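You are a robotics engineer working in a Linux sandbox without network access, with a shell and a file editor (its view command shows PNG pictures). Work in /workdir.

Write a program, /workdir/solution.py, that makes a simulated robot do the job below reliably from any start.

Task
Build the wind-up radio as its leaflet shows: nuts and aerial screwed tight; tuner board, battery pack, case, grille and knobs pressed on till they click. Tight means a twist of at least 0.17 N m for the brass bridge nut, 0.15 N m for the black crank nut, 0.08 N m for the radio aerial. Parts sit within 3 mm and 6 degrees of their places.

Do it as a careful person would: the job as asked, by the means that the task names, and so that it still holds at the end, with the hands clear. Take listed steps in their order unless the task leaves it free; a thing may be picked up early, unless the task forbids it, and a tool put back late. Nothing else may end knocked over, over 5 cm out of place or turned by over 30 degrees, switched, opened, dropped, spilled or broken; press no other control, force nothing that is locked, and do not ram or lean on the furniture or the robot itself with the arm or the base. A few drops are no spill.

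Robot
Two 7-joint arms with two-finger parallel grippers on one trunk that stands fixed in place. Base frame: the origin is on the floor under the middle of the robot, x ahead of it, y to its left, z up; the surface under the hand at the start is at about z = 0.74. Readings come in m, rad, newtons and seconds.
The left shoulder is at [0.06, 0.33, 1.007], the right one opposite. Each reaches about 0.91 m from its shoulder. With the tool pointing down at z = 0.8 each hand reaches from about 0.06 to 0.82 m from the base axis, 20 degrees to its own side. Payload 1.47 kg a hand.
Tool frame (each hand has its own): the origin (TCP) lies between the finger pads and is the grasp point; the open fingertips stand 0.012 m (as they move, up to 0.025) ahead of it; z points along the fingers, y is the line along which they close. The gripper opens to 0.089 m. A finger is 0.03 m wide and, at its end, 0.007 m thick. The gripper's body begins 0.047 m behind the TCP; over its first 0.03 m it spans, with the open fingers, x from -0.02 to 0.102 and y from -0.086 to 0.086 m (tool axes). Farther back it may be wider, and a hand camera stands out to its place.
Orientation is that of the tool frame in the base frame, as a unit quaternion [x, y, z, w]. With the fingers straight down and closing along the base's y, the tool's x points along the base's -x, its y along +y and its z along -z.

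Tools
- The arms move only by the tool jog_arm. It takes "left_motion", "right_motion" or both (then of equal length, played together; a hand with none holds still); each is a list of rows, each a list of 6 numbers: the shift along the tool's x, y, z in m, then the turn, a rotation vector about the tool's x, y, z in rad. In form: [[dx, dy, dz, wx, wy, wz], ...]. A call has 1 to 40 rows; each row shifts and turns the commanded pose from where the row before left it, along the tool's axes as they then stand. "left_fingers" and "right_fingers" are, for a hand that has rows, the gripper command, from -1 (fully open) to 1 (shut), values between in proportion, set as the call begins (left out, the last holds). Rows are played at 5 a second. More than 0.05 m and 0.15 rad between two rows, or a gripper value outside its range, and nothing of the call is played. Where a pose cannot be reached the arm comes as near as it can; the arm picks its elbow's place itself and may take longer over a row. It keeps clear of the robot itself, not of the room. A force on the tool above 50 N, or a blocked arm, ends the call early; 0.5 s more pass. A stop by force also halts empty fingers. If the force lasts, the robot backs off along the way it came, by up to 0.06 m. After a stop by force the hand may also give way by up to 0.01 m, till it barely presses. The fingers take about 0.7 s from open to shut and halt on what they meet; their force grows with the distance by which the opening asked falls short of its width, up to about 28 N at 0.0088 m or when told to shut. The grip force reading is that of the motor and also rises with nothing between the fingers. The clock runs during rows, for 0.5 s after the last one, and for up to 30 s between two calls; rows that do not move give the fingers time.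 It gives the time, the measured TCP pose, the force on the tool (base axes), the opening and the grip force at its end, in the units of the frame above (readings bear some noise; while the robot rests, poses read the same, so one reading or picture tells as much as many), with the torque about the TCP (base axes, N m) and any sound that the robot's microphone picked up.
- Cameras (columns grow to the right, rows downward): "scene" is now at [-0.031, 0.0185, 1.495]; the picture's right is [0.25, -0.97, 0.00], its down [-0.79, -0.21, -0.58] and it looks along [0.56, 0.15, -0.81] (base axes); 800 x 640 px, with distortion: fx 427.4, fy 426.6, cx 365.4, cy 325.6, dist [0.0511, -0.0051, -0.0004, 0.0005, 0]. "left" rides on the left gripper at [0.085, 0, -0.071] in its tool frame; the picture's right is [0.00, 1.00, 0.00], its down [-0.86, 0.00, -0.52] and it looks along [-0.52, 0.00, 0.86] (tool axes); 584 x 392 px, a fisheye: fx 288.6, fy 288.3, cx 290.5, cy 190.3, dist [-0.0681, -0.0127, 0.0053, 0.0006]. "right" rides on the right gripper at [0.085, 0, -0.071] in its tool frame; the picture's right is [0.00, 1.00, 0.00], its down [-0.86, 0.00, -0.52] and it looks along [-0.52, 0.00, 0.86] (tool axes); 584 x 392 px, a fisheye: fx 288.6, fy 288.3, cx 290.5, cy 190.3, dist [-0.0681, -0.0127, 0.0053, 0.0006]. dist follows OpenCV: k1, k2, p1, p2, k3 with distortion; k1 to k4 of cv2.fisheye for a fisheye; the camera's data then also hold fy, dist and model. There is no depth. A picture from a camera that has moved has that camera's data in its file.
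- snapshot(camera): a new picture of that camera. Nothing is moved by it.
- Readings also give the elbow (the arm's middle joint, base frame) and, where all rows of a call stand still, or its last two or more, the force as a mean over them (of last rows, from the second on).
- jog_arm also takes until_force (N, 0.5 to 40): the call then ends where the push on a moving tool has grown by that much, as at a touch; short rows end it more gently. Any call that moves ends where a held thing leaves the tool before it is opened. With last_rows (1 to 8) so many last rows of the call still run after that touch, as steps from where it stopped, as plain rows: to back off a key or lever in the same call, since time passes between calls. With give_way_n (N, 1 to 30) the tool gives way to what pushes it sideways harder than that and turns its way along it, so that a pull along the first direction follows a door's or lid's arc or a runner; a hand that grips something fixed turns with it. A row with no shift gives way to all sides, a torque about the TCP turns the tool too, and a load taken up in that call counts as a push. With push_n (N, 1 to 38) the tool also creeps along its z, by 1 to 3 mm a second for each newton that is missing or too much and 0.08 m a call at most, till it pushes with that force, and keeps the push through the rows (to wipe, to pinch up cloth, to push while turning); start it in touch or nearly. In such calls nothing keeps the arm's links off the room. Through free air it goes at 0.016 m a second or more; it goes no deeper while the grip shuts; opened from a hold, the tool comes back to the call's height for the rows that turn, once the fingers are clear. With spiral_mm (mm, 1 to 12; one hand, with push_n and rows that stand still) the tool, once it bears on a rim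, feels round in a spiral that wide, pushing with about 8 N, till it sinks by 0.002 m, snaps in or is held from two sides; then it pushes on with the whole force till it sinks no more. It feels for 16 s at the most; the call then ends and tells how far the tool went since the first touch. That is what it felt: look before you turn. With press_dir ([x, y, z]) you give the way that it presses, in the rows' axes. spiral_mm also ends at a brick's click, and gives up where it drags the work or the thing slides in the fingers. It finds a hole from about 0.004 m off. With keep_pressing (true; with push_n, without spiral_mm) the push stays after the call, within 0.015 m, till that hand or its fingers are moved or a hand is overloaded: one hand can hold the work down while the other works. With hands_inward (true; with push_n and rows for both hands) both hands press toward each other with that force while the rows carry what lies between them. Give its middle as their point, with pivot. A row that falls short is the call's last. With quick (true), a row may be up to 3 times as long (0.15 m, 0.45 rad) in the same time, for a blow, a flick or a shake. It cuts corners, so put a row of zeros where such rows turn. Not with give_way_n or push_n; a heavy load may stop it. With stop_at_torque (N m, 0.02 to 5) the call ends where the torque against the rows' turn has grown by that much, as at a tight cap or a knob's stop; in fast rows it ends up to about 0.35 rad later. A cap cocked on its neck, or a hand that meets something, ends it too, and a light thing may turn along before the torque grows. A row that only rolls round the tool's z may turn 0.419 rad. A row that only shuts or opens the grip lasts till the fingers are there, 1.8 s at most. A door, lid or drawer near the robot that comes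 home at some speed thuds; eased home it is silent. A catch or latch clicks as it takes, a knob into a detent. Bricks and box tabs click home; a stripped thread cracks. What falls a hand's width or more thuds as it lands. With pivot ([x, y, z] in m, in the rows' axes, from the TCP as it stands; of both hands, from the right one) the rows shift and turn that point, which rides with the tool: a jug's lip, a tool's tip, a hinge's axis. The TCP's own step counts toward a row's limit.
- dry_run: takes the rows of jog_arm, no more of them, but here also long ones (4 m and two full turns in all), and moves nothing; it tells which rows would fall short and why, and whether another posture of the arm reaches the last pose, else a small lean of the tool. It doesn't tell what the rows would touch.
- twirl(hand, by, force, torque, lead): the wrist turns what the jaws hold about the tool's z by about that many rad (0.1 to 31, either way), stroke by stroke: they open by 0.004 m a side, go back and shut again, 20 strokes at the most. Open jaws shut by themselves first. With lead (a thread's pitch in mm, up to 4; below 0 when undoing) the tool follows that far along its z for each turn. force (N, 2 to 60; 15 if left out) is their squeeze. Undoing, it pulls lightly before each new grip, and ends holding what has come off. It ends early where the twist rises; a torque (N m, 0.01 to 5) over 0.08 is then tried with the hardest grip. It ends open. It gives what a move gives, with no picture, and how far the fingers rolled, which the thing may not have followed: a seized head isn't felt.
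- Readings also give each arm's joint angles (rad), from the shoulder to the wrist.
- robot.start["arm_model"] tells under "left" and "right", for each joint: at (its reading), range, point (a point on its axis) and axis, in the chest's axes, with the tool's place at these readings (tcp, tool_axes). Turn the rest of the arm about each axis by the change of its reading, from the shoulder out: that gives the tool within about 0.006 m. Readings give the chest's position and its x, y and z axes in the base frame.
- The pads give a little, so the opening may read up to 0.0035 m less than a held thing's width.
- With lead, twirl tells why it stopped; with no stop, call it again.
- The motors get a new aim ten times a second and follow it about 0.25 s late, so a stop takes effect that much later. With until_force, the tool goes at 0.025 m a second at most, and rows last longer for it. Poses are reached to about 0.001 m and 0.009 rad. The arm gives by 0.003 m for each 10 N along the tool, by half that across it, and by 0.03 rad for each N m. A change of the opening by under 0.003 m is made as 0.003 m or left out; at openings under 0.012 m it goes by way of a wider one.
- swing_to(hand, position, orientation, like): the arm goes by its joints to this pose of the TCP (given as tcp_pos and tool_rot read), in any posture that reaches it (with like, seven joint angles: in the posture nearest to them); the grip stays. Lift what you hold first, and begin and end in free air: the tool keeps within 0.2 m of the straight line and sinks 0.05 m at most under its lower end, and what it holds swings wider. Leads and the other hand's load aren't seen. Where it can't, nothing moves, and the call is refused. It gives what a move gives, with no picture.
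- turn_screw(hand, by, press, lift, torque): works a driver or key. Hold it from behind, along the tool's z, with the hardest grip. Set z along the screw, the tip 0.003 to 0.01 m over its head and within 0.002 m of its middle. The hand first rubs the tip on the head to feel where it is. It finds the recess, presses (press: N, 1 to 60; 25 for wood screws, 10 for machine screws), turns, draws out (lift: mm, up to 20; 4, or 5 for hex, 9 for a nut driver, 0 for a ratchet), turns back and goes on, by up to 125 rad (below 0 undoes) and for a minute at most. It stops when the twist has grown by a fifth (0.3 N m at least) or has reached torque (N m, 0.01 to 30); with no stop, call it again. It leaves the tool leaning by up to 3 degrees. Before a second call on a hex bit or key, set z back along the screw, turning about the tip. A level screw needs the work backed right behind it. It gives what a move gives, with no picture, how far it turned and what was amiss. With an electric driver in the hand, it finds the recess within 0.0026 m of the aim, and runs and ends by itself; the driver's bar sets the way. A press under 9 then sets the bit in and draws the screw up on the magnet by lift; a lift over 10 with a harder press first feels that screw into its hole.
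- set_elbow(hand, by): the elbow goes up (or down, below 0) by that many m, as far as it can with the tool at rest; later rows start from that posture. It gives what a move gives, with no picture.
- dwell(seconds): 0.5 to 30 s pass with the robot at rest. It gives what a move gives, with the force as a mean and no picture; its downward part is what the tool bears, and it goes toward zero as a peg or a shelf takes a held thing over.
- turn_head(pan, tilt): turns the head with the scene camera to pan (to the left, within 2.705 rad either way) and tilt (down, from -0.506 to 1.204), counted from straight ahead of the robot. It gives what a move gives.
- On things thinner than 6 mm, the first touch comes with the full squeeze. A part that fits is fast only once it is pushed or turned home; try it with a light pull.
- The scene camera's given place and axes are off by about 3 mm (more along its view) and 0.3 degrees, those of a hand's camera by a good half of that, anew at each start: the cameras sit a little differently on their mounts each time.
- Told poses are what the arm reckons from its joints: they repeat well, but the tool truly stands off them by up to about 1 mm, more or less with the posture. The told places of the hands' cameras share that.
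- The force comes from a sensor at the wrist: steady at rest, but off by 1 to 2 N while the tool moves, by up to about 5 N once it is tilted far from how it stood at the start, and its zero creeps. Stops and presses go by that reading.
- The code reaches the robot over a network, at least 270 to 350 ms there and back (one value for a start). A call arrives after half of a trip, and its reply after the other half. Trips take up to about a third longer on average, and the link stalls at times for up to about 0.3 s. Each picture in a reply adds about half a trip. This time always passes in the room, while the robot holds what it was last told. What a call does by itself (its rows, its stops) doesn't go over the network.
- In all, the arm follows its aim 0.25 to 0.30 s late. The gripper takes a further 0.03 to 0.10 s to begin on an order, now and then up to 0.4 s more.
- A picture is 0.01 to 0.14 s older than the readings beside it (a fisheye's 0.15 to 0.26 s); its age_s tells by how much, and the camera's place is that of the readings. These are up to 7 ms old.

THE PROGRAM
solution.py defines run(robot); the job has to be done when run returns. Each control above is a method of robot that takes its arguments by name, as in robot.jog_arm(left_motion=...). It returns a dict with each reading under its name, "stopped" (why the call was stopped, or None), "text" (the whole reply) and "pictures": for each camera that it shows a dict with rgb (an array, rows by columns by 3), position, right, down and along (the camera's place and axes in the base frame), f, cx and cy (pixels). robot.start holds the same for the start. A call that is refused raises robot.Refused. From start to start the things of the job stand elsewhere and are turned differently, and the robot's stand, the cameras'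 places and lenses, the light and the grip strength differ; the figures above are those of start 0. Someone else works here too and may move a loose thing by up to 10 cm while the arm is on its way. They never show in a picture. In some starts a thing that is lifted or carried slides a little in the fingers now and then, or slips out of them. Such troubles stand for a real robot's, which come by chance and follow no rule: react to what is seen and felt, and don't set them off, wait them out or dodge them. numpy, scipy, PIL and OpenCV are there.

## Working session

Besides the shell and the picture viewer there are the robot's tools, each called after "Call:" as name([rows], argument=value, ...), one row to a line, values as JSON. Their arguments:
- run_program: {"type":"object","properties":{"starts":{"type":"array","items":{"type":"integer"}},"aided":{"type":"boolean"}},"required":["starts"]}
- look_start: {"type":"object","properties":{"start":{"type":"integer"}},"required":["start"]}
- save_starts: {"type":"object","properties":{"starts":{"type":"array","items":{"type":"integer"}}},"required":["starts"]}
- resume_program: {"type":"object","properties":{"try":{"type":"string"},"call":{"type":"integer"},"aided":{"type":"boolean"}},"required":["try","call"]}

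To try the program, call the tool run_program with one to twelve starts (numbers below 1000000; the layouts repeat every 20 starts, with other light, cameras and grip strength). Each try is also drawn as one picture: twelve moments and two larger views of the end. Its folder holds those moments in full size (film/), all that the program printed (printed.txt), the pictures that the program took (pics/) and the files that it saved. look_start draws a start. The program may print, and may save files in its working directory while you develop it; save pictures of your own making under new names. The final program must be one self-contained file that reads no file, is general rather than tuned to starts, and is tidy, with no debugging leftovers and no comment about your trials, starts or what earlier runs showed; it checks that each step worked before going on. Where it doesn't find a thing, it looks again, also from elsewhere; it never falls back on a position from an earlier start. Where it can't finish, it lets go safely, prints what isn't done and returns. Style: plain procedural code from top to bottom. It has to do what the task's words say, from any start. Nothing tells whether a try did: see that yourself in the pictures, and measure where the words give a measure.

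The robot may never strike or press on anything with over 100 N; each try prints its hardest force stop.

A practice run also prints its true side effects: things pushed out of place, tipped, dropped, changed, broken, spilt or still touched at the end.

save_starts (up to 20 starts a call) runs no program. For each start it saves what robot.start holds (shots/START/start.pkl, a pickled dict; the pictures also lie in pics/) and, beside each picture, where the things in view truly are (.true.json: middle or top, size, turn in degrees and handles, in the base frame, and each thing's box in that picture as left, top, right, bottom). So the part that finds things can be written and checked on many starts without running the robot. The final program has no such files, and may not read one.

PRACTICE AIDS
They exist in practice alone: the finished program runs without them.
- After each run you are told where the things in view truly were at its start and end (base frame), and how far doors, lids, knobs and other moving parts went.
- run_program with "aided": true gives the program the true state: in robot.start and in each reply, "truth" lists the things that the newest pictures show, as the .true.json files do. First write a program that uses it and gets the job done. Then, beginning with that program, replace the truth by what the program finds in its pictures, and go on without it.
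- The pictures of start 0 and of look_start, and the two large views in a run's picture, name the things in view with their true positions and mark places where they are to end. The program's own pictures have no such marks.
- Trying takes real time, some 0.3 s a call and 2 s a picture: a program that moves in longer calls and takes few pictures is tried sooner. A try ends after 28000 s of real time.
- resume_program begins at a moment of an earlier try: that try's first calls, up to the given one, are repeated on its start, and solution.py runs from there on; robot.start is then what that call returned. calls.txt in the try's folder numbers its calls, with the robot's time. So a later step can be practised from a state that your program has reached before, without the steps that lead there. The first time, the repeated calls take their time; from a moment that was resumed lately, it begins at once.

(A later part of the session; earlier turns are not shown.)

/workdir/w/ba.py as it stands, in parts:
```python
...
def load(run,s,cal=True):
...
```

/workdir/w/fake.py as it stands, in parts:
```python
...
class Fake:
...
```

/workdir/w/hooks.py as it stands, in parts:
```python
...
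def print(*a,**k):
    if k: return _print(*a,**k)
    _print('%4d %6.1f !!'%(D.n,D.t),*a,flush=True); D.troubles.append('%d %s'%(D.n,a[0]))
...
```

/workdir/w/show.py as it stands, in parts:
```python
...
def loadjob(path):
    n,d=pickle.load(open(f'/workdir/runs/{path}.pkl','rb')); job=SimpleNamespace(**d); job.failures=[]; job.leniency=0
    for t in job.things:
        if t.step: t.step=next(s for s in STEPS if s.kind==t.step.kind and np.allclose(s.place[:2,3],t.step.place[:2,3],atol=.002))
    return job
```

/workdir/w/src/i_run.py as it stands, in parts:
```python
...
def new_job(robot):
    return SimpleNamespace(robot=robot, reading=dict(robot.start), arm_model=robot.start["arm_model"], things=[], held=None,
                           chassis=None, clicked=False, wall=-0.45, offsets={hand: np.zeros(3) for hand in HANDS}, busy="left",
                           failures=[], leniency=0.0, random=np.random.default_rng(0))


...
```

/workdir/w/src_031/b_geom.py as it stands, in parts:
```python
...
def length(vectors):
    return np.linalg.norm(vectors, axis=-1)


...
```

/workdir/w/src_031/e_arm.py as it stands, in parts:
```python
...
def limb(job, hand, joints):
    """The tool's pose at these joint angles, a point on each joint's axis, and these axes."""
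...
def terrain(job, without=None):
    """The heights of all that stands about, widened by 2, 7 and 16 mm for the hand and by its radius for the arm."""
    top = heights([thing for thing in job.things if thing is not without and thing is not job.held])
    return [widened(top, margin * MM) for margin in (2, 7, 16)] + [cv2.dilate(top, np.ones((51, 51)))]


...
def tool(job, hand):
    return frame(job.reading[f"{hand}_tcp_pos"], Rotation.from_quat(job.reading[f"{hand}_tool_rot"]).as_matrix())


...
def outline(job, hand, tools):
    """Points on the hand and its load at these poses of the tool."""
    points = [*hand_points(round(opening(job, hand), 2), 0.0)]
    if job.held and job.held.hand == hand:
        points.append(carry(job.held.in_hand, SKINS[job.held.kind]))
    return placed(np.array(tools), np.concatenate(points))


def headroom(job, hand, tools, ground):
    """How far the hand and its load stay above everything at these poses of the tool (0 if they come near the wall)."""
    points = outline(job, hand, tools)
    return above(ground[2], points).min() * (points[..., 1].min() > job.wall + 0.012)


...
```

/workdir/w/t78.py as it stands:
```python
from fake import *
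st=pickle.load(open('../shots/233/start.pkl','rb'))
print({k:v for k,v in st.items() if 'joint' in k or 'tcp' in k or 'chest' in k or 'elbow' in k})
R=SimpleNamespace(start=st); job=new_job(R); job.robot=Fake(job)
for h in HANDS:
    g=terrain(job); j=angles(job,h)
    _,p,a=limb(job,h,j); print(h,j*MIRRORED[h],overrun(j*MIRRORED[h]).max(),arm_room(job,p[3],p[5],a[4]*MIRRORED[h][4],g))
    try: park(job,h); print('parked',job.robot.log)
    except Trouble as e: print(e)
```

```bash
cd /workdir/w; cat src/h_work.py
```

```text
# ---------------------------------------------------------------------------------------------------- handling

CLOSE_REACHES = (10, 7, 5, 3, 2, 2)


def aligned(kind, pose, like):
    """The pose, which for a round thing is spun to be as near as can be to the other one."""
    turn = (inverse(pose) @ like)[:2, :2]
    return pose @ frame(axes=rot([0, 0, np.arctan2(turn[1, 0] - turn[0, 1], np.trace(turn)) * (kind in ROUND)]))


def refit(job, thing, views, spread):
    """Fits a thing to new pictures, and notes how much of its edges and colours they show."""
    others = [other for other in job.things if other is not thing]
    for view in views:
        study(view, job.table, others)
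    screens = screens_near(thing.kind, thing.pose, others)
    thing.pose, thing.share = fit(SHAPES[thing.kind], thing.pose, views, np.array(spread), screens, reaches=CLOSE_REACHES)
    thing.colour = colour(thing, views)


def feel(job, hand, start, goal, force=4.0, slow=0.006):
    """Moves straight to the goal, the last bit slowly, unless it meets something. Tells how far short it ended."""
    way, before = (goal - start)[:3, 3], tool(job, hand)
    near = shifted(goal, -unit(way) * min(slow, length(way)))
    follow(job, hand, start, straight(start, near, 0.02) + straight(near, goal, 2 * MM), until_force=force)
    return length(way) - (tool(job, hand) - before)[:3, 3] @ unit(way)


def stand_off(thing, goal):
    """How far the tool has to back off from this pose for its fingertips to be clear of the thing."""
    hull = carry(inverse(goal) @ thing.pose, SKINS[thing.kind])
    return max(0.037 - hull[np.abs(hull[:, 0]) < 0.025, 2].min(initial=0.02), 0.018)


def withdraw(job, thing):
    """Opens the fingers and draws them back from the thing."""
    here = tool(job, thing.hand)
    set_fingers(job, thing.hand, thing.width + 2 * GAP)
    move(job, thing.hand, backed(here, stand_off(thing, here)), 0.015)


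def pinch(job, thing, anyhow=False):
    """Shuts the fingers, and makes sure that they hold the thing; anyhow, it may turn to a narrower side as they shut."""
    set_fingers(job, thing.hand, 0)
    if anyhow and 3 * MM < opening(job, thing.hand) < thing.width - 5 * MM:
        thing.width = opening(job, thing.hand) + 1.5 * MM
    if abs(opening(job, thing.hand) - thing.width + 1.5 * MM) > 3.5 * MM:
        withdraw(job, thing)
        thing.sure = False
        raise Trouble(f"the fingers didn't close on the {thing.kind} as they should")


def take(job, thing, way):
    """Takes a thing up in the planned way, after a last look at it from just before the fingers."""
    hand, grip, pose = way.hand, way.grip, way.pose
    thing.hand, thing.width, back = hand, way.width, stand_off(thing, pose @ grip)
    set_fingers(job, hand, thing.width + 2 * way.gap)
    travel(job, hand, backed(pose @ grip, back))
    view = photograph(job, hand)
    refit(job, thing, [view], [4 * MM, 4 * MM, 0.4 * MM, 0.005, 0.005, 0.08])
    if thing.kind in MARKS and abs(pose[2, 2]) > 0.98:
        find_ends(job, thing, [view])
    goal = aligned(thing.kind, thing.pose, pose) @ grip
    if thing.share < 0.45 and not credible(thing, -0.5 - job.leniency) or length((goal - pose @ grip)[:3, 3]) > 5 * MM:
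        thing.sure = False
        raise Trouble(f"the {thing.kind} isn't where it was")
    follow(job, hand, view.tool, [backed(goal, back - 6 * MM)])
    if feel(job, hand, backed(goal, back - 6 * MM), goal, 5.0) > 2.5 * MM:
        withdraw(job, thing)
        thing.sure = False
        raise Trouble(f"the fingers met something on their way to the {thing.kind}")
    error = inverse(tool(job, hand)) @ goal
    pinch(job, thing, way.gap < GAP)
    thing.in_hand = thing.gripped = frame(error[:3, 3] * [1, 0, 1], rot(rotvec(error) * [0, 1, 0])) @ inverse(grip)
    thing.pose, job.held = goal @ inverse(grip), thing
    move(job, hand, raised(tool(job, hand), 0.025), 0.009)


def shove(job, thing):
    """Pushes a part that can't be pinched where it lies to a roomier place."""
    thing.sure = False
    hand, start, end = shoving(job, thing)
    set_fingers(job, hand, 0)
    travel(job, hand, raised(start, 0.04))
    if feel(job, hand, raised(start, 0.04), start) < 2.5 * MM:
        feel(job, hand, start, end, slow=SHOVE)
        thing.pose = shifted(thing.pose, 0.7 * (tool(job, hand) - start)[:3, 3])
    move(job, hand, raised(tool(job, hand), 0.04), 0.01)


def slides(view):
    """The ways in which a thing may slide and swivel between the fingers, in the tool's frame."""
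    pads = np.array([0, 0, tip_reach(view.width) - 8 * MM])
    ways = itertools.product(range(-9, 10, 3), range(-6, 13, 3), np.arange(-3, 4) * 0.12)
    return np.array([shifted(turned(np.eye(4), [0, swivel, 0], pads), np.array([aside, 0, sink]) * MM)
                     for aside, sink, swivel in ways])


def strayed(thing, poses):
    """How unlikely it is that the held thing has come to sit at these poses in the hand."""
    shifts = length(placed(poses, MIDDLES[thing.kind][None])[:, 0] - middle(thing.kind, thing.gripped))
    return shifts / 0.02 + length(Rotation.from_matrix(poses[:, :3, :3] @ thing.gripped[:3, :3].T).as_rotvec()) / 0.5


def sight_load(job, view):
    """Notes how the held thing sits in the fingers, where it may have slid, and that it hides part of the view."""
    thing = job.held
    kind, start = thing.kind, view.tool @ thing.gripped
    study(view, job.table, [other for other in job.things if other is not thing])
    rays = evidence([view], middle(kind, start), RADII[kind] + 0.015, 2500)
    guesses = slides(view) @ thing.gripped
    gain, area = merits(kind, view.tool @ guesses, rays)
    slid = view.tool @ guesses[(gain - 0.3 * area * strayed(thing, guesses)).argmax()]
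    roll = 0.003 if kind in ROUND else 0.01
    firm, slack = [MM, 0.5 * MM, 0.5 * MM, 0.003, 0.012, roll], [2 * MM, 0.5 * MM, 3 * MM, 0.003, 0.08, roll]
    poses, shares = map(np.array, zip(*(
        fit(SHAPES[kind], guess, [view], np.array(spread), axes=view.tool[:3, :3], reaches=CLOSE_REACHES)
        for guess, spread in ((start, firm), (start, slack), (slid, slack)))))
    gain, area = merits(kind, poses, rays)
    scores = gain / (area.mean() + 1e-9) + 5 * shares - strayed(thing, inverse(view.tool) @ poses)
    best = (scores - [0, 0.4, 0.5]).argmax()
    thing.in_hand, thing.share = inverse(view.tool) @ poses[best], shares[best]
    if best:
        thing.gripped = thing.in_hand
    view.screens.append((SHAPES[kind], poses[best]))


def lay_down(job, pose):
    """Puts the held thing down in this pose."""
    thing = job.held
    travel(job, thing.hand, raised(pose, 0.025) @ inverse(thing.in_hand))
    view = photograph(job, thing.hand)
    sight_load(job, view)
    over = raised(pose, 0.02) @ inverse(thing.in_hand)
    follow(job, thing.hand, view.tool, straight(view.tool, over, 0.015))
    feel(job, thing.hand, over, raised(over, -0.023), 3.0, 0.01)
    thing.pose, thing.sure, job.held = tool(job, thing.hand) @ thing.in_hand, False, None
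    withdraw(job, thing)
    thing.pose = min(settled(thing.kind, thing.pose, [bottom(thing.kind, pose)]),
                     key=lambda rest: length(rotvec(rest @ inverse(thing.pose))))
    thing.sure = abs(pose[2, 2]) > 0.98 and thing.kind in SLANTS


def put_back(job):
    """Lays the held thing down as it lay before: on a free spot if it can lie there, else where it was taken."""
    thing = job.held
    pose, spots = thing.pose, free_spots(job, thing, thing.pose)
    if spots and (thing.kind in SLANTS or tilt(pose) > 0.2):
        grip = SimpleNamespace(poses=inverse(thing.in_hand)[None], widths=np.array([thing.width]), gap=GAP)
        here = tool(job, thing.hand) @ thing.in_hand
        lying, costs = laying_effort(job, thing.kind, grip, 0, here, pose[:3, :3], spots, terrain(job))
        costs = costs[HANDS.index(thing.hand)] + job.random.random(len(lying))
        if np.isfinite(costs.min()):
            pose = lying[costs.argmin()]
    lay_down(job, pose)


# ---------------------------------------------------------------------------------------------------- the radio


def assembly(job):
    """The solids of the chassis and of all that sits on it, in its frame."""
    offsets = [(thing.kind, raised(thing.step.place, thing.height)[[0, 1, 2, 2], 3]) for thing in job.things if thing.step]
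    return np.concatenate([SHAPES["chassis"], *(SHAPES[kind] + np.float32([0, *offset, 0, 0, 0]) for kind, offset in offsets)])


def place_radio(job, pose):
    job.chassis.pose = frame([*pose[:2, 3], TABLE], rot([0, 0, np.arctan2(pose[1, 0], pose[0, 0])]))
    for thing in job.things:
        if thing.step:
            thing.pose = job.chassis.pose @ raised(thing.step.place, thing.height)


def sight_radio(job, view):
    """Where the radio stands as this picture has it. The case in the hand hides it."""
    if job.held and job.held.kind == "case":
        return job.chassis.pose
    spread = np.array([3 * MM, 3 * MM, 0.5 * MM, 0.003, 0.003, 0.02])
    pose, job.chassis.share = max((fit(assembly(job), job.chassis.pose, [view], spread, reaches=reaches)
                                   for reaches in (CLOSE_REACHES, (24, 16, *CLOSE_REACHES))), key=lambda found: found[1])
    if job.chassis.share < 0.28:
        job.chassis.sure = False
        raise Trouble("the radio isn't where it was")
    place_radio(job, pose)
    return pose


def find_radio(job):
    """Finds the radio anew."""
    kind = "case" if any(thing.kind == "case" and thing.step for thing in job.things) else "chassis"
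    others = [thing for thing in job.things if thing is not job.chassis and not thing.step]
    views = look_round(job, job.chassis.pose[:3, 3] + 0.04 * UP, 0.32, 3)
    for view in views:
        study(view, job.table, others)
    nearby = length(GROUND - job.chassis.pose[:2, 3]) < 0.16
    claims = offers(kind, views, likely_places(kind, views, nearby, others, 2), others)
    pose, share = max((fit(assembly(job), start, views, FLAT, reaches=(12, 8, 6, 4, 3, 2))
                       for start in [job.chassis.pose, *(claim.pose for claim in claims)]), key=lambda found: found[1])
    if share < 0.28:
        raise Trouble("the radio wasn't found")
    place_radio(job, pose)
    job.chassis.sure = True


def best_tool(job, tools, hands, width, rise, without=None):
    """Of these poses of the tool, the number of that which one of these hands reaches best, and that hand."""
    ground = terrain(job, without)
    crowded = np.minimum(crowding(job, frame([0, 0, MM]) @ tools, width, ground),
                         4 + crowding(job, frame([0, 0, 3 * MM]) @ tools, width, ground, 2 * MM))
    costs = np.array([crowded + 0.5 * (hand != job.busy)
                      + 0.15 * (3 - np.trace(tools[:, :3, :3] @ tool(job, hand)[:3, :3].T, axis1=1, axis2=2))
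                      + sum(postures(job, hand, frame([0, 0, up]) @ tools, ground)[1] for up in (0, rise)) / 2
                      for hand in hands])
    if np.isinf(costs.min()):
        raise Trouble("no hand gets to the place on the radio")
    side, number = np.unravel_index(costs.argmin(), costs.shape)
    return number, hands[side]


def line_up(job, place, height):
    """Brings the held part, by sight, to this height over its place on the chassis."""
    thing = job.held
    for _ in range(4):
        view = photograph(job, thing.hand)
        sight_load(job, view)
        seat = frame((sight_radio(job, view) @ place)[:3, 3], job.chassis.pose[:3, :3] @ place[:3, :3])
        pose = view.tool @ thing.in_hand
        error = inverse(raised(seat, height)) @ pose
        if length(error[:2, 3]) < MM and length(rotvec(error)) < 0.02:
            break
        spare = max(min(error[2, 3], 2 * length(error[:2, 3]) - 4 * MM), 0)
        goal = raised(seat, height + spare) @ inverse(thing.in_hand)
        follow(job, thing.hand, view.tool, straight(view.tool, goal, 0.015))
    else:
        view.tool = goal
    follow(job, thing.hand, view.tool, straight(view.tool, raised(seat, height - 2 * MM) @ inverse(thing.in_hand), 0.012))


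def height_over(job, place):
    """How high the held part is over its place on the chassis."""
    return (tool(job, job.held.hand) @ job.held.in_hand)[2, 3] - TABLE - place[2, 3]


def push(job, hand, force, **options):
    """Pushes straight down with this force for a while."""
    down = -tool(job, hand)[2, :3]
    act(job, "jog_arm", **{f"{hand}_motion": [[0] * 6] * 6}, push_n=force, press_dir=down.tolist(), **options)


def lower_onto(job, step, feel_round):
    """Lowers the held part onto its place: lightly, then firmly, then maybe feeling round. Tells whether it got there."""
    hand, harder = job.held.hand, 0
    for _ in range(8):
        here, before = tool(job, hand), height_over(job, step.place)
        if harder == 0:
            feel(job, hand, here, raised(here, -2 * MM - before), slow=0.006)
        else:
            push(job, hand, 8, **({"spiral_mm": 3} if harder == 2 else {}))
            push(job, hand, 1)
        height = height_over(job, step.place)
        if height < step.slack:
            return True
        harder = 0 if height < before - 1.5 * MM and (harder or height < step.entry - 3 * MM) else harder + 1
        if harder > 1 + feel_round:
            break
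    return False


def put_in(job, step):
    """Sets the held part on its place."""
    thing = job.held
    for attempt in range(3):
        tools = seats(job, step) @ inverse(thing.in_hand)
        number, hand = best_tool(job, tools, [thing.hand], thing.width, step.entry + 0.025)
        travel(job, hand, raised(tools[number], step.entry + 0.025))
        line_up(job, step.place @ spins(step.kind)[number], step.entry + 6 * MM)
        down, height = lower_onto(job, step, feel_round=attempt > 0), height_over(job, step.place)
        upside_down = height < {"battery": 4 * MM, "brass nut": 2 * MM}.get(step.kind, -1)
        if job.clicked or down and not upside_down:
            thing.step, thing.height, thing.fast, job.held = step, max(height, 0), False, None
            return place_radio(job, job.chassis.pose)
        move(job, hand, raised(tool(job, hand), step.entry + 0.025 - height), 0.008)
        if upside_down:
            over = turned(np.eye(4), [np.pi, 0, 0], MIDDLES[step.kind])
            thing.pose, thing.in_hand, thing.gripped = thing.pose @ over, thing.in_hand @ over, thing.gripped @ over
            raise Trouble(f"the {step.kind} met nothing that takes it, so it is upside down")
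    job.chassis.sure = False
    raise Trouble(f"the {thing.kind} didn't go onto its place")


def come_to(job, thing, hand, way, width, short=0.0):
    """Brings the hand, by sight, to a part on the radio: to this pose in the chassis' frame, or so much short of it.

    Gives that pose in the base frame."""
    thing.hand, thing.width, back = hand, width, stand_off(thing, job.chassis.pose @ way)
    set_fingers(job, hand, width + 2 * GAP * (short == 0))
    travel(job, hand, backed(job.chassis.pose @ way, back))
    view = photograph(job, hand)
    goal = frame((sight_radio(job, view) @ way)[:3, 3], (job.chassis.pose @ way)[:3, :3])
    follow(job, hand, view.tool, [backed(goal, back - 6 * MM)])
    if feel(job, hand, backed(goal, back - 6 * MM), backed(goal, short)) > 2.5 * MM + short:
        withdraw(job, thing)
        thing.sure = False
        raise Trouble(f"the fingers met something on their way to the {thing.kind}")
    return goal


def inspect(job, thing):
    """Looks whether a part that was let go is on its place. If one picture leaves a doubt, it takes more."""
    views = [photograph(job, thing.hand)]
    seat = sight_radio(job, views[0]) @ thing.step.place
    for least, leeway in ((1.5, 0), (0.5, 3 * MM)):
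        thing.pose = raised(seat, thing.height)
        refit(job, thing, views, [0.3 * MM, 0.3 * MM, 4 * MM, 0.005, 0.005, 0.05])
        error = inverse(seat) @ thing.pose
        if (thing.colour + 5 * thing.share > least and error[2, 3] < thing.step.slack + leeway
                and (thing.kind in ROUND or abs(rotvec(error)[2]) < 0.08)):
            thing.sure = True
            return place_radio(job, job.chassis.pose)
        if not leeway:
            views = look_round(job, middle(thing.kind, seat), 0.13 + RADII[thing.kind], 3)
    thing.step, thing.sure = None, False
    raise Trouble(f"the {thing.kind} doesn't sit on its place")


# ---------------------------------------------------------------------------------------------------- making fast

# Where the fingertips press on a part (mm), and the opening for that. On the tuner they stand on its two shafts.
TOPS = {"battery": (0, 0, 49.8, 0), "tuner": (0, 4, 61.3, 38.5), "case": (0, 16.5, 78, 0), "knob": (0, 0, 15.8, 0),
        "grille": (0, 0, 12.8, 0)}
TWISTS = {"brass nut": 0.17, "black nut": 0.15, "aerial": 0.08}
# Grips for turning, in the part's frame, with the tool's origin on its axis, and their widths. The aerial's rod is
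# too thin for the full twist, so it is finished by its collar, with the hand leaning past the rod.
TURNING = {"brass nut": (frame([0, 0, 0.03], pointing(0)), 0.024), "black nut": (frame([0, 0, 0.031], pointing(0)), 0.0246),
           "aerial": (frame([0, 0, 0.074], pointing(0)), 0.0056)}
COLLAR = (frame([0, 0, 0.042], pointing(0, -0.61)), 0.0154)
TURNS = {"brass nut": 7.2, "black nut": 7.2, "aerial": 4.4}
NUDGES = np.linspace(-0.25, 0.25, 6)


def press_home(job, hand, gap, force):
    """Goes slowly down, by the gap and by as much as the arm may give, till the push has grown to this force."""
    move(job, hand, raised(tool(job, hand), -gap - 0.8 * MM * force), 1.5 * MM, until_force=force)


def press_on_top(job, thing):
    """Presses on a part with the fingertips."""
    x, y, z, width = np.array(TOPS[thing.kind]) * MM
    top = frame([x, y, z + tip_reach(width)], pointing(np.pi / 2))
    turns = spins(thing.kind) if thing.kind in ROUND else np.eye(4)[None]
    ways = thing.step.place @ np.concatenate([turns @ top, turns @ top @ frame(axes=rot(np.pi * UP))])
    number, hand = best_tool(job, job.chassis.pose @ ways, HANDS, width, 0.06, thing)
    goal = come_to(job, thing, hand, ways[number], width, thing.step.slack)
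    press_home(job, hand, thing.step.slack, 37)
    move(job, hand, raised(goal, 0.025), 0.01)
    set_fingers(job, hand, 0.05)


def press(job, thing, in_fingers):
    """Presses a part home till it clicks: first as it is held, then with the fingertips and more force."""
    if in_fingers:
        if not job.clicked:
            press_home(job, thing.hand, thing.height, 26)
        thing.height = 0.0
        withdraw(job, thing)
    for _ in range(3):
        if not job.clicked:
            inspect(job, thing)
            press_on_top(job, thing)
    place_radio(job, job.chassis.pose)
    thing.fast = job.clicked
    if not thing.fast:
        thing.step, thing.sure = None, False
        raise Trouble(f"the {thing.kind} didn't click")


def best_arc(job, thing, grip, width, widest):
    """For turning a part on the radio by this grip: the hand, its middle pose in the chassis' frame, and how far it
    may turn to either side, at most by so many twelfths of a half turn."""
    ways, ground, arcs = thing.step.place @ spins(thing.kind) @ grip, terrain(job, thing), []
    tools = job.chassis.pose @ ways
    room, over = crowding(job, tools, width, ground), frame(0.04 * UP) @ backed(tools, stand_off(thing, tools[0]))
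    for hand in HANDS:
        joints, strain = postures(job, hand, tools, ground)
        leap = np.abs(joints - np.roll(joints, 1, 0))[:, 4:].max(1) > 0.9
        cost = np.where(leap, np.inf, room + strain)
        coming = np.minimum(postures(job, hand, over, ground)[1], 8) + 0.5 * (hand != job.busy)
        coming += 0.3 * job.random.random(len(ways))
        for half in range(1, widest + 1):
            worst = np.max([np.roll(cost, by) for by in range(-half, half + 1)], 0) + coming + 6 / half
            arcs.append((worst.min(), hand, ways[worst.argmin()], half * np.pi / 12))
    cost, *arc = min(arcs, key=lambda arc: arc[0])
    if np.isinf(cost):
        raise Trouble(f"no hand has room to turn the {thing.kind}")
    return arc


def clockwise(pose, angle):
    return turned(pose, -angle * UP, pose[:3, 3])


def roll_to(job, hand, centre, angle, width=None, **options):
    """Sets the fingers, if a width is given, and turns the hand till it stands this far clockwise of the centre pose.

    Gives the twist against a clockwise turn that the wrist then reads."""
    before = rotvec(centre @ inverse(tool(job, hand)))[2]
    start = clockwise(centre, before)
    poses = straight(start, clockwise(centre, angle), yaw=before - angle, turn=0.41 if centre[2, 2] < -0.999 else 0.14)
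    follow(job, hand, start, [start] * (width is not None) + poses, width, **options)
    return job.reading[f"{hand}_ft_torque"][2]


def take_hold(job, thing, grip, width, widest):
    """Sets open fingers about a part that is to be turned. Gives the tool's pose, and its play to either side."""
    hand, way, half = best_arc(job, thing, grip, width, widest)
    centre = come_to(job, thing, hand, way, width)
    while half > 0.3 and not in_reach(job, hand, centre, [clockwise(centre, side * half) for side in (-1, 0, 1)]):
        half -= np.pi / 12
    return centre, half


def wind(job, thing, centre, half):
    """Runs a part down, stroke by stroke, till the twist rises or the thread must be at its end."""
    for _ in range(int(TURNS[thing.kind] * np.pi / half) + 1):
        roll_to(job, thing.hand, centre, -half, thing.width + 2 * GAP)
        roll_to(job, thing.hand, centre, half, 0, stop_at_torque=0.18)
        if job.reading["stopped"]:
            break
    thing.height = 0.0
    place_radio(job, job.chassis.pose)


def tighten(job, thing, centre):
    """Turns on in small nudges, for as long as the part resists. Tells whether more than the twist that is asked for
    was felt again and again. What the wrist reads with open fingers is taken off."""
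    hand, wanted, twists = thing.hand, TWISTS[thing.kind], []
    for _ in range(6):
        idle = [roll_to(job, hand, centre, angle, thing.width + 2 * GAP) for angle in NUDGES[[-1, 0]]]
        pinch(job, thing)
        for angle, zero in zip(NUDGES[1:], np.linspace(*idle[::-1], len(NUDGES))[1:]):
            twists.append(roll_to(job, hand, centre, angle) - zero)
            if sum(twist > wanted for twist in twists) >= 4:
                return True
        if len(twists) >= 10 and max(twists[-10:]) < 0.5 * wanted:
            break
    return False


def screw(job, thing, in_fingers):
    """Runs a part down its thread and tightens it."""
    if in_fingers:
        withdraw(job, thing)
        inspect(job, thing)
    centre, half = take_hold(job, thing, *TURNING[thing.kind], 6)
    wind(job, thing, centre, half)
    if thing.kind == "aerial":
        withdraw(job, thing)
        centre, _ = take_hold(job, thing, *COLLAR, 1)
    tight = tighten(job, thing, centre)
    withdraw(job, thing)
    inspect(job, thing)
    thing.fast = tight
```

```bash
cd /workdir/w; cat lib.py | head -20; cat > t79.py <<'E'
from fake import *
st=pickle.load(open('../shots/233/start.pkl','rb'))
R=SimpleNamespace(start=st); job=new_job(R); job.robot=Fake(job)
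g=terrain(job)
for h in HANDS:
    T=tool(job,h); p=outline(job,h,[T]); print(h,T[:3,3],p[...,1].min(),job.wall,headroom(job,h,[T],g))
E
python3 t79.py; python3 t78.py; ls ../shots | wc -l; python3 - <<'E'
import pickle,glob,numpy as np
for f in sorted(glob.glob('/workdir/shots/*/start.pkl'),key=lambda s:int(s.split('/')[-2])):
    s=pickle.load(open(f,'rb')); print(f.split('/')[-2],s['left_tcp_pos'],s['right_tcp_pos'])
E
```

```text
import glob,sys,os,pickle,json,time
for _f in sorted(glob.glob('/workdir/w/src/*.py')): exec(compile(open(_f).read(),_f,'exec'))
from PIL import Image
from geo import sheet
np.set_printoptions(precision=2,suppress=True,linewidth=170)
def shotview(x,off=np.zeros(3),own=True):
    v=make_view(x['pic'],x['w'],off); v.told=frame(*x['tool']); v.tag=x['tag']; v.name=x['name']; v.hand=x.get('hand'); v.width=x['w']; return v
def truth(s):
    return json.load(open(f'/workdir/shots/{s%20}/pics/000_scene.true.json'))['things']
KIND={'radio chassis':'chassis','spring drum':'drum','cream gear':'cream gear','red gear':'red gear','small dynamo':'dynamo','white spacer':'spacer','blue gear bridge':'bridge','small loudspeaker':'speaker','yellow crank':'crank','brass bridge nut':'brass nut','tuner board':'tuner','green battery pack':'battery','teal radio case':'case','speaker grille':'grille'}
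def truepose(t):
    k=KIND[t['name']]; R=rot([0,0,np.radians(t['yaw'])]); return k,frame(np.array(t['centre'])-R@MIDDLES[k],R)
def overlay(v,items,z=3,pad=12,gamma=.7,crop=True,size=None):
    im=(255*np.clip(v.rgb,0,1)**gamma).astype(np.uint8); P=[]
    for solids,pose in items:
        pts,_=edges(solids,.0015,carry(inverse(pose),v.eye)); pts=carry(pose,pts)
        pts=pts[unhidden(v,pts,[(solids,pose)])]; P.append(pixels(v,pts))
    P=np.concatenate(P) if P else np.zeros((0,2)); x0=y0=0
    if crop and len(P):
        c=(P.min(0)+P.max(0))/2; h=(P.max(0)-P.min(0))/2+pad
left [0.39 0.04 1.08] -0.050300000000000004 -0.45 0.32433984541350136
right [ 0.49 -0.35  1.03] -0.44810000000000005 -0.45 0.0
{'left_tcp_pos': [0.3895, 0.0447, 1.076], 'left_joint angles': [0.585, -0.148, 0.119, 1.888, 0.017, 1.4, -2.442], 'left_elbow': [0.063, 0.3203, 1.3041], 'right_tcp_pos': [0.4941, -0.3531, 1.0296], 'right_joint angles': [-1.251, -0.335, 1.051, 2.012, 0.3, 1.312, 2.838], 'right_elbow': [0.0812, -0.2469, 1.292], 'chest position': [-0.0, -0.0001, 1.007], 'chest axes': [[1.0, 0.0, 0.0], [0.0, 1.0, 0.0], [0.0, 0.0, 1.0]]}
left [-0.58 -0.15 -0.12  1.89 -0.02  1.4   2.44] -0.508 0.46324972040332363
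parked ['S']
right [-1.25 -0.34  1.05  2.01  0.3   1.31  2.84] -0.1120000000000001 0.03934189340846407
the hand found no way
21
0 [0.4073, 0.2192, 1.0418] [0.4411, -0.1407, 1.0428]
1 [0.3801, 0.0949, 1.1117] [0.423, -0.2647, 1.0924]
2 [0.413, 0.2086, 1.0643] [0.4357, -0.1568, 1.0662]
3 [0.3665, 0.14, 1.0833] [0.3652, -0.1427, 1.0935]
4 [0.3995, 0.2334, 1.0346] [0.4437, -0.1322, 1.0628]
5 [0.3717, 0.1233, 1.0836] [0.4062, -0.222, 1.0371]
6 [0.3174, 0.0426, 1.1379] [0.3622, -0.2875, 1.1194]
7 [0.3914, 0.2473, 1.0503] [0.5042, -0.0645, 1.1199]
8 [0.4093, 0.2163, 1.0447] [0.427, -0.1781, 1.0684]
9 [0.4066, 0.2217, 1.0536] [0.4424, -0.1361, 1.0399]
10 [0.4158, 0.203, 1.0793] [0.3656, -0.1397, 1.0869]
11 [0.3801, 0.0926, 1.0723] [0.3451, -0.1858, 1.1045]
12 [0.439, 0.1443, 1.061] [0.4156, -0.2038, 1.044]
13 [0.3882, 0.0527, 1.0898] [0.401, -0.2312, 1.0926]
14 [0.3792, 0.0971, 1.0947] [0.3416, -0.191, 1.1213]
15 [0.3557, 0.1633, 1.0959] [0.4235, -0.1874, 1.0479]
16 [0.3876, 0.2528, 1.0561] [0.4494, -0.11, 1.0413]
17 [0.3553, 0.1634, 1.1029] [0.4372, -0.1535, 1.0475]
18 [0.3781, 0.1018, 1.0716] [0.4011, -0.2309, 1.0447]
19 [0.4202, 0.1947, 1.0365] [0.3722, -0.1206, 1.0906]
233 [0.3895, 0.0447, 1.076] [0.4941, -0.3531, 1.0296]
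```

```bash
cd /workdir/w; cat > t80.py <<'E'
from fake import *
rec=pickle.load(open('../runs/036_start221/rec.pkl','rb')); job=loadjob('036_start221/end')
rows=[]
for a,j,r in rec:
    way=np.linspace(a,j,41); T=np.array([limb(job,'left',q)[0] for q in way])
    places=T[:,:3,3]
    stray=length(places[:,None]-np.linspace(places[0],places[-1],40)).min(1).max()
    sink=places[[0,-1],2].min()-places[:,2].min()
    up=T[:,2,:3]  # up in tool frame
    d0=np.arccos(np.clip(up@up[0],-1,1)); d1=np.arccos(np.clip(up@up[-1],-1,1))
    tl=np.arccos(np.clip(-T[:,2,2],-1,1))
    rows.append((r is None,stray,sink,d0[-1],d0.max(),np.minimum(d0,d1).max(),(d0+d1).max()-d0[-1],tl[0],tl[-1],tl.max(),np.abs(j-a).max(), 0 if r is None else np.abs(r-j).max()))
rows=np.array(rows,float)
np.set_printoptions(precision=2,suppress=True,linewidth=150)
print('ref stray sink dEnd dmax0 minmax excess t0 t1 tmax jmax dev')
print(rows[rows[:,0]>0])
ok=rows[rows[:,0]==0]; print(len(ok)); print(ok.max(0)); print(ok[np.argsort(-ok[:,4])[:12]])
E
python3 t80.py
```

```text
ref stray sink dEnd dmax0 minmax excess t0 t1 tmax jmax dev
[[1.   0.15 0.   0.52 0.52 0.34 0.62 1.04 0.57 1.35 1.76 0.  ]
 [1.   0.12 0.   0.25 0.34 0.34 0.58 1.04 0.87 1.35 1.5  0.  ]
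 [1.   0.08 0.   0.18 0.34 0.24 0.41 1.04 1.12 1.35 1.23 0.  ]
 [1.   0.04 0.   0.28 0.34 0.14 0.13 1.04 1.29 1.35 0.97 0.  ]
 [1.   0.02 0.   0.34 0.34 0.17 0.   1.04 1.35 1.35 0.7  0.  ]
 [1.   0.13 0.   0.49 1.13 0.65 1.29 0.01 0.48 1.13 2.21 0.  ]
 [1.   0.1  0.   0.83 1.13 0.41 0.61 0.01 0.83 1.13 1.88 0.  ]
 [1.   0.08 0.   1.06 1.13 0.52 0.17 0.01 1.06 1.13 1.55 0.  ]
 [1.   0.06 0.   1.13 1.13 0.56 0.02 0.01 1.12 1.12 1.22 0.  ]
 [1.   0.13 0.   1.29 1.29 1.06 0.95 0.33 0.97 1.05 2.94 0.  ]
 [1.   0.07 0.   1.27 1.27 0.99 0.8  0.33 0.97 1.05 2.5  0.  ]
 [1.   0.06 0.   1.25 1.25 0.89 0.59 0.33 1.02 1.05 2.06 0.  ]
 [1.   0.04 0.   1.18 1.18 0.76 0.36 0.33 1.05 1.05 1.62 0.  ]
 [1.   0.02 0.   0.98 0.98 0.57 0.17 0.33 1.01 1.01 1.18 0.  ]
 [1.   0.01 0.   0.56 0.56 0.29 0.01 0.86 1.02 1.02 0.57 0.  ]
 [1.   0.02 0.   1.02 1.02 0.54 0.06 0.86 1.02 1.03 1.14 0.  ]
 [1.   0.05 0.   1.3  1.3  0.71 0.14 0.86 0.97 1.03 1.7  0.  ]
 [1.   0.13 0.   1.51 1.51 0.85 0.21 0.86 0.97 1.03 2.27 0.  ]
 [1.   0.15 0.   0.5  1.17 0.76 1.43 0.01 0.51 1.18 2.13 0.  ]
 [1.   0.06 0.   0.86 1.17 0.58 0.78 0.01 0.87 1.18 1.81 0.  ]
 [1.   0.05 0.   1.1  1.17 0.63 0.33 0.01 1.11 1.18 1.49 0.  ]
 [1.   0.05 0.   1.17 1.17 0.62 0.11 0.01 1.18 1.18 1.17 0.  ]
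 [1.   0.15 0.   0.76 1.11 0.84 1.05 0.59 0.75 1.42 2.49 0.  ]
 [1.   0.06 0.   0.99 1.11 0.78 0.64 0.59 1.06 1.42 2.11 0.  ]
 [1.   0.03 0.   1.11 1.11 0.7  0.33 0.59 1.3  1.42 1.74 0.  ]
 [1.   0.04 0.   1.07 1.07 0.6  0.14 0.59 1.42 1.42 1.37 0.  ]
 [1.   0.03 0.   0.9  0.9  0.46 0.05 0.59 1.37 1.37 0.99 0.  ]
 [1.   0.02 0.   0.51 0.99 0.99 1.97 0.46 0.96 0.96 4.69 0.  ]
 [1.   0.3  0.   0.06 1.07 1.07 2.13 0.49 0.42 1.48 3.41 0.  ]
 [1.   0.16 0.   0.35 0.51 0.51 0.96 0.97 0.63 1.41 2.46 0.  ]
 [1.   0.2  0.   0.08 0.75 0.67 1.34 0.64 0.73 1.38 2.36 0.  ]
 [1.   0.34 0.   0.1  1.47 1.38 2.74 0.12 0.22 1.59 3.06 0.  ]
 [1.   0.3  0.   0.15 1.22 1.11 2.18 0.21 0.35 1.39 2.75 0.  ]]
155
[0.   0.12 0.05 1.8  1.8  0.98 1.9  1.42 1.42 1.42 5.   0.28]
[[0.   0.05 0.04 1.8  1.8  0.92 0.11 0.82 0.98 0.98 1.56 0.01]
 [0.   0.02 0.02 1.64 1.64 0.98 0.32 1.   0.64 1.   1.99 0.08]
 [0.   0.12 0.   1.43 1.43 0.73 0.06 0.88 0.55 0.88 2.36 0.02]
 [0.   0.05 0.   1.38 1.38 0.84 0.32 0.51 0.87 0.87 3.59 0.04]
 [0.   0.04 0.01 1.36 1.36 0.78 0.24 0.83 0.53 0.83 1.5  0.08]
 [0.   0.03 0.03 1.31 1.31 0.74 0.21 0.49 0.82 0.82 1.49 0.01]
 [0.   0.07 0.02 0.3  1.25 0.95 1.9  0.97 0.67 0.97 3.5  0.01]
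 [0.   0.01 0.   1.14 1.16 0.74 0.39 0.85 0.29 0.85 3.   0.01]
 [0.   0.04 0.   1.11 1.11 0.62 0.14 0.66 0.45 0.66 1.12 0.01]
 [0.   0.06 0.04 0.33 1.1  0.77 1.54 0.76 0.43 0.76 4.11 0.06]
 [0.   0.04 0.   1.02 1.04 0.66 0.34 0.87 0.15 0.87 2.1  0.01]
 [0.   0.04 0.   1.04 1.04 0.52 0.02 0.01 1.05 1.05 0.85 0.05]]
```

```bash
cd /workdir/w; cat >> t80.py <<'E'
print(ok[ok[:,9]>1.0])
for i,(a,j,r) in enumerate(rec[:200]):
    if 14<i<75: print(i,'X' if r is None else '.',np.array(a).round(2),np.array(j).round(2),rows[i,7:10])
E
python3 t80.py | sed -n '50,200p'
```

```text
 [0.   0.   0.   0.17 0.17 0.08 0.   1.05 1.21 1.21 0.21 0.01]
 [0.   0.   0.   0.11 0.11 0.05 0.   1.21 1.32 1.32 0.23 0.13]
 [0.   0.   0.   0.03 0.04 0.02 0.01 1.32 1.35 1.36 0.35 0.01]
 [0.   0.   0.   0.05 0.05 0.02 0.   1.36 1.31 1.36 0.23 0.03]
 [0.   0.   0.   0.12 0.12 0.06 0.   1.31 1.2  1.31 0.24 0.07]
 [0.   0.   0.   0.19 0.19 0.09 0.   1.2  1.03 1.2  0.26 0.06]
 [0.   0.01 0.   0.3  0.3  0.15 0.   1.04 1.31 1.31 0.44 0.01]
 [0.   0.01 0.   0.04 0.05 0.02 0.01 1.31 1.35 1.35 0.33 0.01]
 [0.   0.01 0.   0.13 0.13 0.07 0.   1.35 1.22 1.35 0.34 0.03]
 [0.   0.01 0.   0.28 0.28 0.14 0.   1.22 0.94 1.22 0.35 0.01]
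 [0.   0.   0.   0.22 0.22 0.11 0.   0.78 1.   1.   0.27 0.02]
 [0.   0.   0.   0.13 0.13 0.06 0.   1.   1.12 1.12 0.25 0.02]
 [0.   0.   0.   0.08 0.08 0.04 0.01 1.12 1.11 1.13 0.25 0.09]
 [0.   0.01 0.   0.15 0.15 0.08 0.   1.11 0.96 1.11 0.35 0.03]
 [0.   0.01 0.   0.15 0.15 0.07 0.   1.   1.12 1.12 0.34 0.01]
 [0.   0.01 0.   0.1  0.1  0.06 0.01 1.12 1.06 1.12 0.32 0.01]
 [0.   0.01 0.   0.24 0.24 0.12 0.   1.06 0.83 1.06 0.35 0.  ]
 [0.   0.   0.   0.22 0.22 0.11 0.   0.97 1.   1.   0.37 0.01]
 [0.   0.   0.   0.28 0.28 0.14 0.   1.01 1.04 1.04 0.37 0.08]
 [0.   0.   0.   0.34 0.34 0.17 0.   1.04 1.05 1.05 0.37 0.02]
 [0.   0.   0.   0.38 0.38 0.19 0.   1.05 1.   1.05 0.37 0.01]
 [0.   0.   0.   0.23 0.23 0.12 0.   0.98 1.03 1.03 0.27 0.01]
 [0.   0.   0.   0.23 0.23 0.12 0.   1.03 1.   1.03 0.31 0.01]
 [0.   0.   0.   0.26 0.26 0.13 0.   0.82 1.06 1.06 0.26 0.02]
 [0.   0.   0.   0.2  0.2  0.1  0.   1.06 1.18 1.18 0.26 0.01]
 [0.   0.   0.   0.18 0.18 0.09 0.   1.18 1.17 1.19 0.27 0.08]
 [0.   0.   0.   0.21 0.21 0.11 0.   1.16 1.01 1.16 0.31 0.05]
 [0.   0.   0.   0.29 0.29 0.14 0.   1.02 0.75 1.02 0.29 0.04]
 [0.   0.04 0.   1.04 1.04 0.52 0.02 0.01 1.05 1.05 0.85 0.05]
 [0.   0.   0.   0.23 0.23 0.11 0.01 1.05 1.17 1.17 0.33 0.01]
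 [0.   0.01 0.   0.21 0.21 0.11 0.01 1.17 1.1  1.17 0.32 0.01]
 [0.   0.   0.   0.27 0.27 0.14 0.   1.1  0.86 1.1  0.32 0.01]
 [0.   0.   0.   0.26 0.26 0.13 0.   0.75 1.01 1.01 0.32 0.07]
 [0.   0.   0.   0.24 0.24 0.12 0.   1.01 1.23 1.23 0.24 0.01]
 [0.   0.   0.   0.23 0.23 0.12 0.   1.23 1.38 1.38 0.3  0.02]
 [0.   0.   0.   0.24 0.24 0.12 0.   1.37 1.42 1.42 0.3  0.02]
 [0.   0.   0.   0.25 0.25 0.13 0.   1.42 1.35 1.42 0.33 0.08]
 [0.   0.   0.   0.28 0.28 0.14 0.   1.35 1.17 1.35 0.39 0.12]
 [0.   0.   0.   0.31 0.31 0.15 0.   1.17 0.91 1.17 0.33 0.05]
 [0.   0.01 0.   0.62 0.62 0.31 0.01 0.59 1.16 1.16 0.62 0.15]
 [0.   0.   0.   0.37 0.37 0.18 0.01 1.16 1.36 1.36 0.47 0.03]
 [0.   0.   0.   0.34 0.34 0.17 0.01 1.37 1.33 1.38 0.43 0.02]
 [0.   0.   0.   0.33 0.33 0.17 0.01 1.33 1.09 1.33 0.49 0.01]
 [0.   0.   0.   0.34 0.34 0.17 0.01 1.1  0.75 1.1  0.46 0.01]
 [0.   0.02 0.02 1.64 1.64 0.98 0.32 1.   0.64 1.   1.99 0.08]]
15 X [-0.05 -0.3  -0.31  2.02 -2.2  -0.98  1.76] [ 0.04 -0.26 -0.1   2.24 -0.7   0.39  0.62] [1.04 0.87 1.35]
16 X [-0.05 -0.3  -0.31  2.02 -2.2  -0.98  1.76] [ 0.03 -0.26 -0.13  2.2  -0.97  0.15  0.82] [1.04 1.12 1.35]
17 X [-0.05 -0.3  -0.31  2.02 -2.2  -0.98  1.76] [ 0.01 -0.27 -0.17  2.16 -1.23 -0.09  1.03] [1.04 1.29 1.35]
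18 X [-0.05 -0.3  -0.31  2.02 -2.2  -0.98  1.76] [-0.   -0.28 -0.21  2.12 -1.5  -0.34  1.23] [1.04 1.35 1.35]
19 . [-0.05 -0.3  -0.31  2.02 -2.2  -0.98  1.76] [-0.02 -0.29 -0.25  2.08 -1.76 -0.58  1.43] [1.04 1.31 1.31]
20 . [-0.03 -0.28 -0.24  2.08 -1.76 -0.58  1.43] [-0.01 -0.27 -0.2   2.13 -1.43 -0.28  1.18] [1.31 1.35 1.35]
21 . [-0.01 -0.27 -0.19  2.13 -1.44 -0.28  1.19] [ 0.02 -0.27 -0.15  2.18 -1.1   0.02  0.93] [1.35 1.22 1.35]
22 . [-0.02 -0.27 -0.12  2.18 -1.12  0.01  0.95] [ 0.04 -0.26 -0.11  2.23 -0.77  0.33  0.67] [1.22 0.94 1.22]
23 . [ 0.03 -0.26 -0.1   2.23 -0.76  0.33  0.66] [ 0.06 -0.25 -0.06  2.28 -0.44  0.63  0.42] [0.94 0.57 0.94]
24 . [ 0.06 -0.25 -0.06  2.28 -0.44  0.63  0.42] [ 0.02 -0.26 -0.02  2.3  -0.43  0.64  0.39] [0.57 0.56 0.57]
25 . [ 0.06 -0.26 -0.05  2.3  -0.45  0.65  0.41] [-0.01 -0.26  0.01  2.32 -0.42  0.65  0.37] [0.56 0.54 0.56]
26 . [-0.01 -0.27  0.01  2.33 -0.42  0.64  0.36] [-0.04 -0.27  0.04  2.34 -0.42  0.66  0.34] [0.54 0.53 0.54]
27 . [-0.01 -0.27  0.01  2.34 -0.43  0.66  0.36] [-0.07 -0.28  0.07  2.35 -0.41  0.66  0.32] [0.53 0.51 0.53]
28 . [-0.08 -0.28  0.07  2.35 -0.4   0.67  0.32] [-0.11 -0.28  0.11  2.37 -0.4   0.67  0.29] [0.51 0.5  0.51]
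29 . [-0.08 -0.28  0.08  2.37 -0.42  0.68  0.31] [-0.14 -0.29  0.14  2.39 -0.39  0.68  0.27] [0.5  0.48 0.5 ]
30 . [-0.13 -0.29  0.13  2.39 -0.39  0.68  0.28] [-0.29 -0.34  0.24  2.4  -0.66  0.45  0.41] [0.49 0.78 0.78]
31 . [-0.28 -0.34  0.24  2.4  -0.67  0.45  0.42] [-0.43 -0.38  0.33  2.42 -0.94  0.22  0.55] [0.78 1.   1.  ]
32 . [-0.41 -0.38  0.32  2.41 -0.96  0.23  0.57] [-0.58 -0.43  0.43  2.43 -1.21 -0.01  0.69] [1.   1.12 1.12]
33 . [-0.56 -0.42  0.41  2.42 -1.24 -0.01  0.71] [-0.72 -0.48  0.52  2.44 -1.49 -0.24  0.84] [1.12 1.11 1.13]
34 . [-0.66 -0.47  0.48  2.46 -1.41 -0.22  0.74] [-0.87 -0.52  0.62  2.45 -1.76 -0.48  0.98] [1.11 0.96 1.11]
35 . [-0.85 -0.51  0.6   2.44 -1.79 -0.47  1.  ] [-1.01 -0.57  0.71  2.47 -2.04 -0.71  1.12] [0.96 0.71 0.96]
36 . [-1.   -0.56  0.7   2.46 -2.05 -0.7   1.13] [-1.16 -0.61  0.8   2.48 -2.32 -0.94  1.26] [0.71 0.38 0.71]
37 . [-1.14 -0.6   0.8   2.47 -2.33 -0.93  1.27] [-1.3  -0.66  0.9   2.49 -2.59 -1.17  1.4 ] [0.38 0.01 0.38]
38 X [-1.29 -0.65  0.89  2.49 -2.6  -1.16  1.42] [-0.14 -0.29  0.14  2.39 -0.39  0.68  0.27] [0.01 0.48 1.13]
39 X [-1.29 -0.65  0.89  2.49 -2.6  -1.16  1.42] [-0.31 -0.34  0.25  2.4  -0.72  0.4   0.44] [0.01 0.83 1.13]
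40 X [-1.29 -0.65  0.89  2.49 -2.6  -1.16  1.42] [-0.48 -0.4   0.37  2.42 -1.05  0.13  0.61] [0.01 1.06 1.13]
41 X [-1.29 -0.65  0.89  2.49 -2.6  -1.16  1.42] [-0.66 -0.45  0.48  2.43 -1.39 -0.15  0.79] [0.01 1.12 1.12]
42 . [-1.29 -0.65  0.89  2.49 -2.6  -1.16  1.42] [-0.83 -0.5   0.59  2.45 -1.72 -0.43  0.96] [0.01 1.   1.  ]
43 . [-0.81 -0.5   0.58  2.44 -1.74 -0.41  0.98] [-0.64 -0.45  0.47  2.43 -1.4  -0.14  0.8 ] [1.   1.12 1.12]
44 . [-0.65 -0.45  0.48  2.43 -1.39 -0.14  0.79] [-0.47 -0.4   0.36  2.42 -1.07  0.13  0.62] [1.12 1.06 1.12]
45 . [-0.48 -0.4   0.36  2.42 -1.08  0.13  0.63] [-0.31 -0.34  0.25  2.4  -0.73  0.41  0.45] [1.06 0.83 1.06]
46 . [-0.31 -0.34  0.25  2.41 -0.73  0.4   0.45] [-0.14 -0.29  0.14  2.39 -0.39  0.68  0.27] [0.83 0.48 0.83]
47 . [-0.17 -0.3   0.17  2.4  -0.38  0.67  0.26] [ 0.09 -0.19  0.04  2.31 -0.44  0.8   0.55] [0.49 0.41 0.49]
48 . [ 0.08 -0.19  0.05  2.32 -0.43  0.79  0.54] [ 0.34 -0.08 -0.08  2.23 -0.49  0.92  0.83] [0.41 0.4  0.41]
49 . [ 0.32 -0.08 -0.05  2.23 -0.5   0.92  0.84] [ 0.6   0.02 -0.2   2.15 -0.55  1.05  1.12] [0.41 0.47 0.47]
50 . [ 0.37  0.02  0.03  2.15 -0.55  1.05  1.12] [ 0.86  0.13 -0.32  2.07 -0.61  1.17  1.4 ] [0.47 0.61 0.61]
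51 . [ 0.83  0.13 -0.3   2.06 -0.61  1.17  1.4 ] [ 1.11  0.23 -0.45  1.98 -0.66  1.3   1.69] [0.61 0.78 0.78]
52 . [ 1.13  0.23 -0.47  1.98 -0.66  1.29  1.68] [ 1.37  0.34 -0.57  1.9  -0.72  1.42  1.97] [0.78 0.97 0.97]
53 . [ 1.34  0.34 -0.54  1.9  -0.73  1.43  1.98] [ 1.22  0.24 -0.5   1.99 -0.98  1.14  1.6 ] [0.97 0.97 0.97]
54 . [ 1.26  0.24 -0.54  1.99 -0.98  1.13  1.6 ] [ 1.06  0.13 -0.42  2.07 -1.25  0.86  1.23] [0.97 1.   1.  ]
55 . [ 1.05  0.13 -0.41  2.07 -1.25  0.86  1.24] [ 0.9   0.02 -0.35  2.16 -1.51  0.57  0.87] [1.01 1.04 1.04]
56 . [ 0.99  0.03 -0.44  2.16 -1.51  0.57  0.87] [ 0.75 -0.08 -0.28  2.24 -1.78  0.29  0.5 ] [1.04 1.05 1.05]
57 . [ 0.74 -0.08 -0.26  2.25 -1.77  0.29  0.5 ] [ 0.6  -0.18 -0.21  2.33 -2.04  0.01  0.13] [1.05 1.   1.05]
58 . [ 0.6  -0.18 -0.22  2.33 -2.05  0.    0.14] [ 0.44 -0.29 -0.14  2.42 -2.3  -0.27 -0.24] [0.99 0.86 0.99]
59 . [ 0.44 -0.29 -0.13  2.42 -2.33 -0.27 -0.2 ] [ 0.28 -0.4  -0.06  2.5  -2.57 -0.56 -0.6 ] [0.85 0.63 0.85]
60 . [ 0.26 -0.39 -0.04  2.51 -2.55 -0.56 -0.62] [ 0.13 -0.5   0.01  2.59 -2.83 -0.84 -0.97] [0.63 0.33 0.63]
61 X [ 0.12 -0.5   0.02  2.59 -2.82 -0.84 -0.97] [ 1.37  0.34 -0.57  1.9  -0.72  1.42  1.97] [0.33 0.97 1.05]
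62 X [ 0.12 -0.5   0.02  2.59 -2.82 -0.84 -0.97] [ 1.18  0.21 -0.48  2.   -1.04  1.08  1.53] [0.33 0.97 1.05]
63 X [ 0.12 -0.5   0.02  2.59 -2.82 -0.84 -0.97] [ 0.99  0.09 -0.39  2.11 -1.35  0.74  1.09] [0.33 1.02 1.05]
64 X [ 0.12 -0.5   0.02  2.59 -2.82 -0.84 -0.97] [ 0.81 -0.04 -0.3   2.21 -1.67  0.4   0.65] [0.33 1.05 1.05]
65 X [ 0.12 -0.5   0.02  2.59 -2.82 -0.84 -0.97] [ 0.62 -0.16 -0.22  2.31 -1.98  0.06  0.2 ] [0.33 1.01 1.01]
66 . [ 0.12 -0.5   0.02  2.59 -2.82 -0.84 -0.97] [ 0.43 -0.29 -0.13  2.42 -2.3  -0.28 -0.24] [0.33 0.86 0.86]
67 X [ 0.4  -0.29 -0.12  2.43 -2.24 -0.28 -0.3 ] [ 0.65 -0.13 -0.23  2.3  -1.86  0.15  0.27] [0.86 1.02 1.02]
68 X [ 0.4  -0.29 -0.12  2.43 -2.24 -0.28 -0.3 ] [ 0.89  0.02 -0.34  2.17 -1.48  0.57  0.84] [0.86 1.02 1.03]
69 X [ 0.4  -0.29 -0.12  2.43 -2.24 -0.28 -0.3 ] [ 1.13  0.18 -0.46  2.03 -1.1   1.    1.4 ] [0.86 0.97 1.03]
70 X [ 0.4  -0.29 -0.12  2.43 -2.24 -0.28 -0.3 ] [ 1.37  0.34 -0.57  1.9  -0.72  1.42  1.97] [0.86 0.97 1.03]
71 . [ 0.4  -0.29 -0.12  2.43 -2.24 -0.28 -0.3 ] [ 0.29 -0.29 -0.07  2.42 -1.93 -0.12 -0.23] [0.86 0.98 0.98]
72 . [ 0.3  -0.3  -0.07  2.43 -1.89 -0.12 -0.27] [ 0.18 -0.3  -0.02  2.41 -1.62  0.04 -0.15] [0.98 1.03 1.03]
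73 . [ 0.18 -0.3  -0.03  2.41 -1.62  0.04 -0.16] [ 0.07 -0.3   0.03  2.4  -1.3   0.2  -0.08] [1.03 1.   1.03]
74 . [ 0.06 -0.3   0.04  2.4  -1.3   0.19 -0.08] [-0.04 -0.3   0.08  2.39 -0.99  0.35 -0.01] [1.   0.89 1.  ]
```

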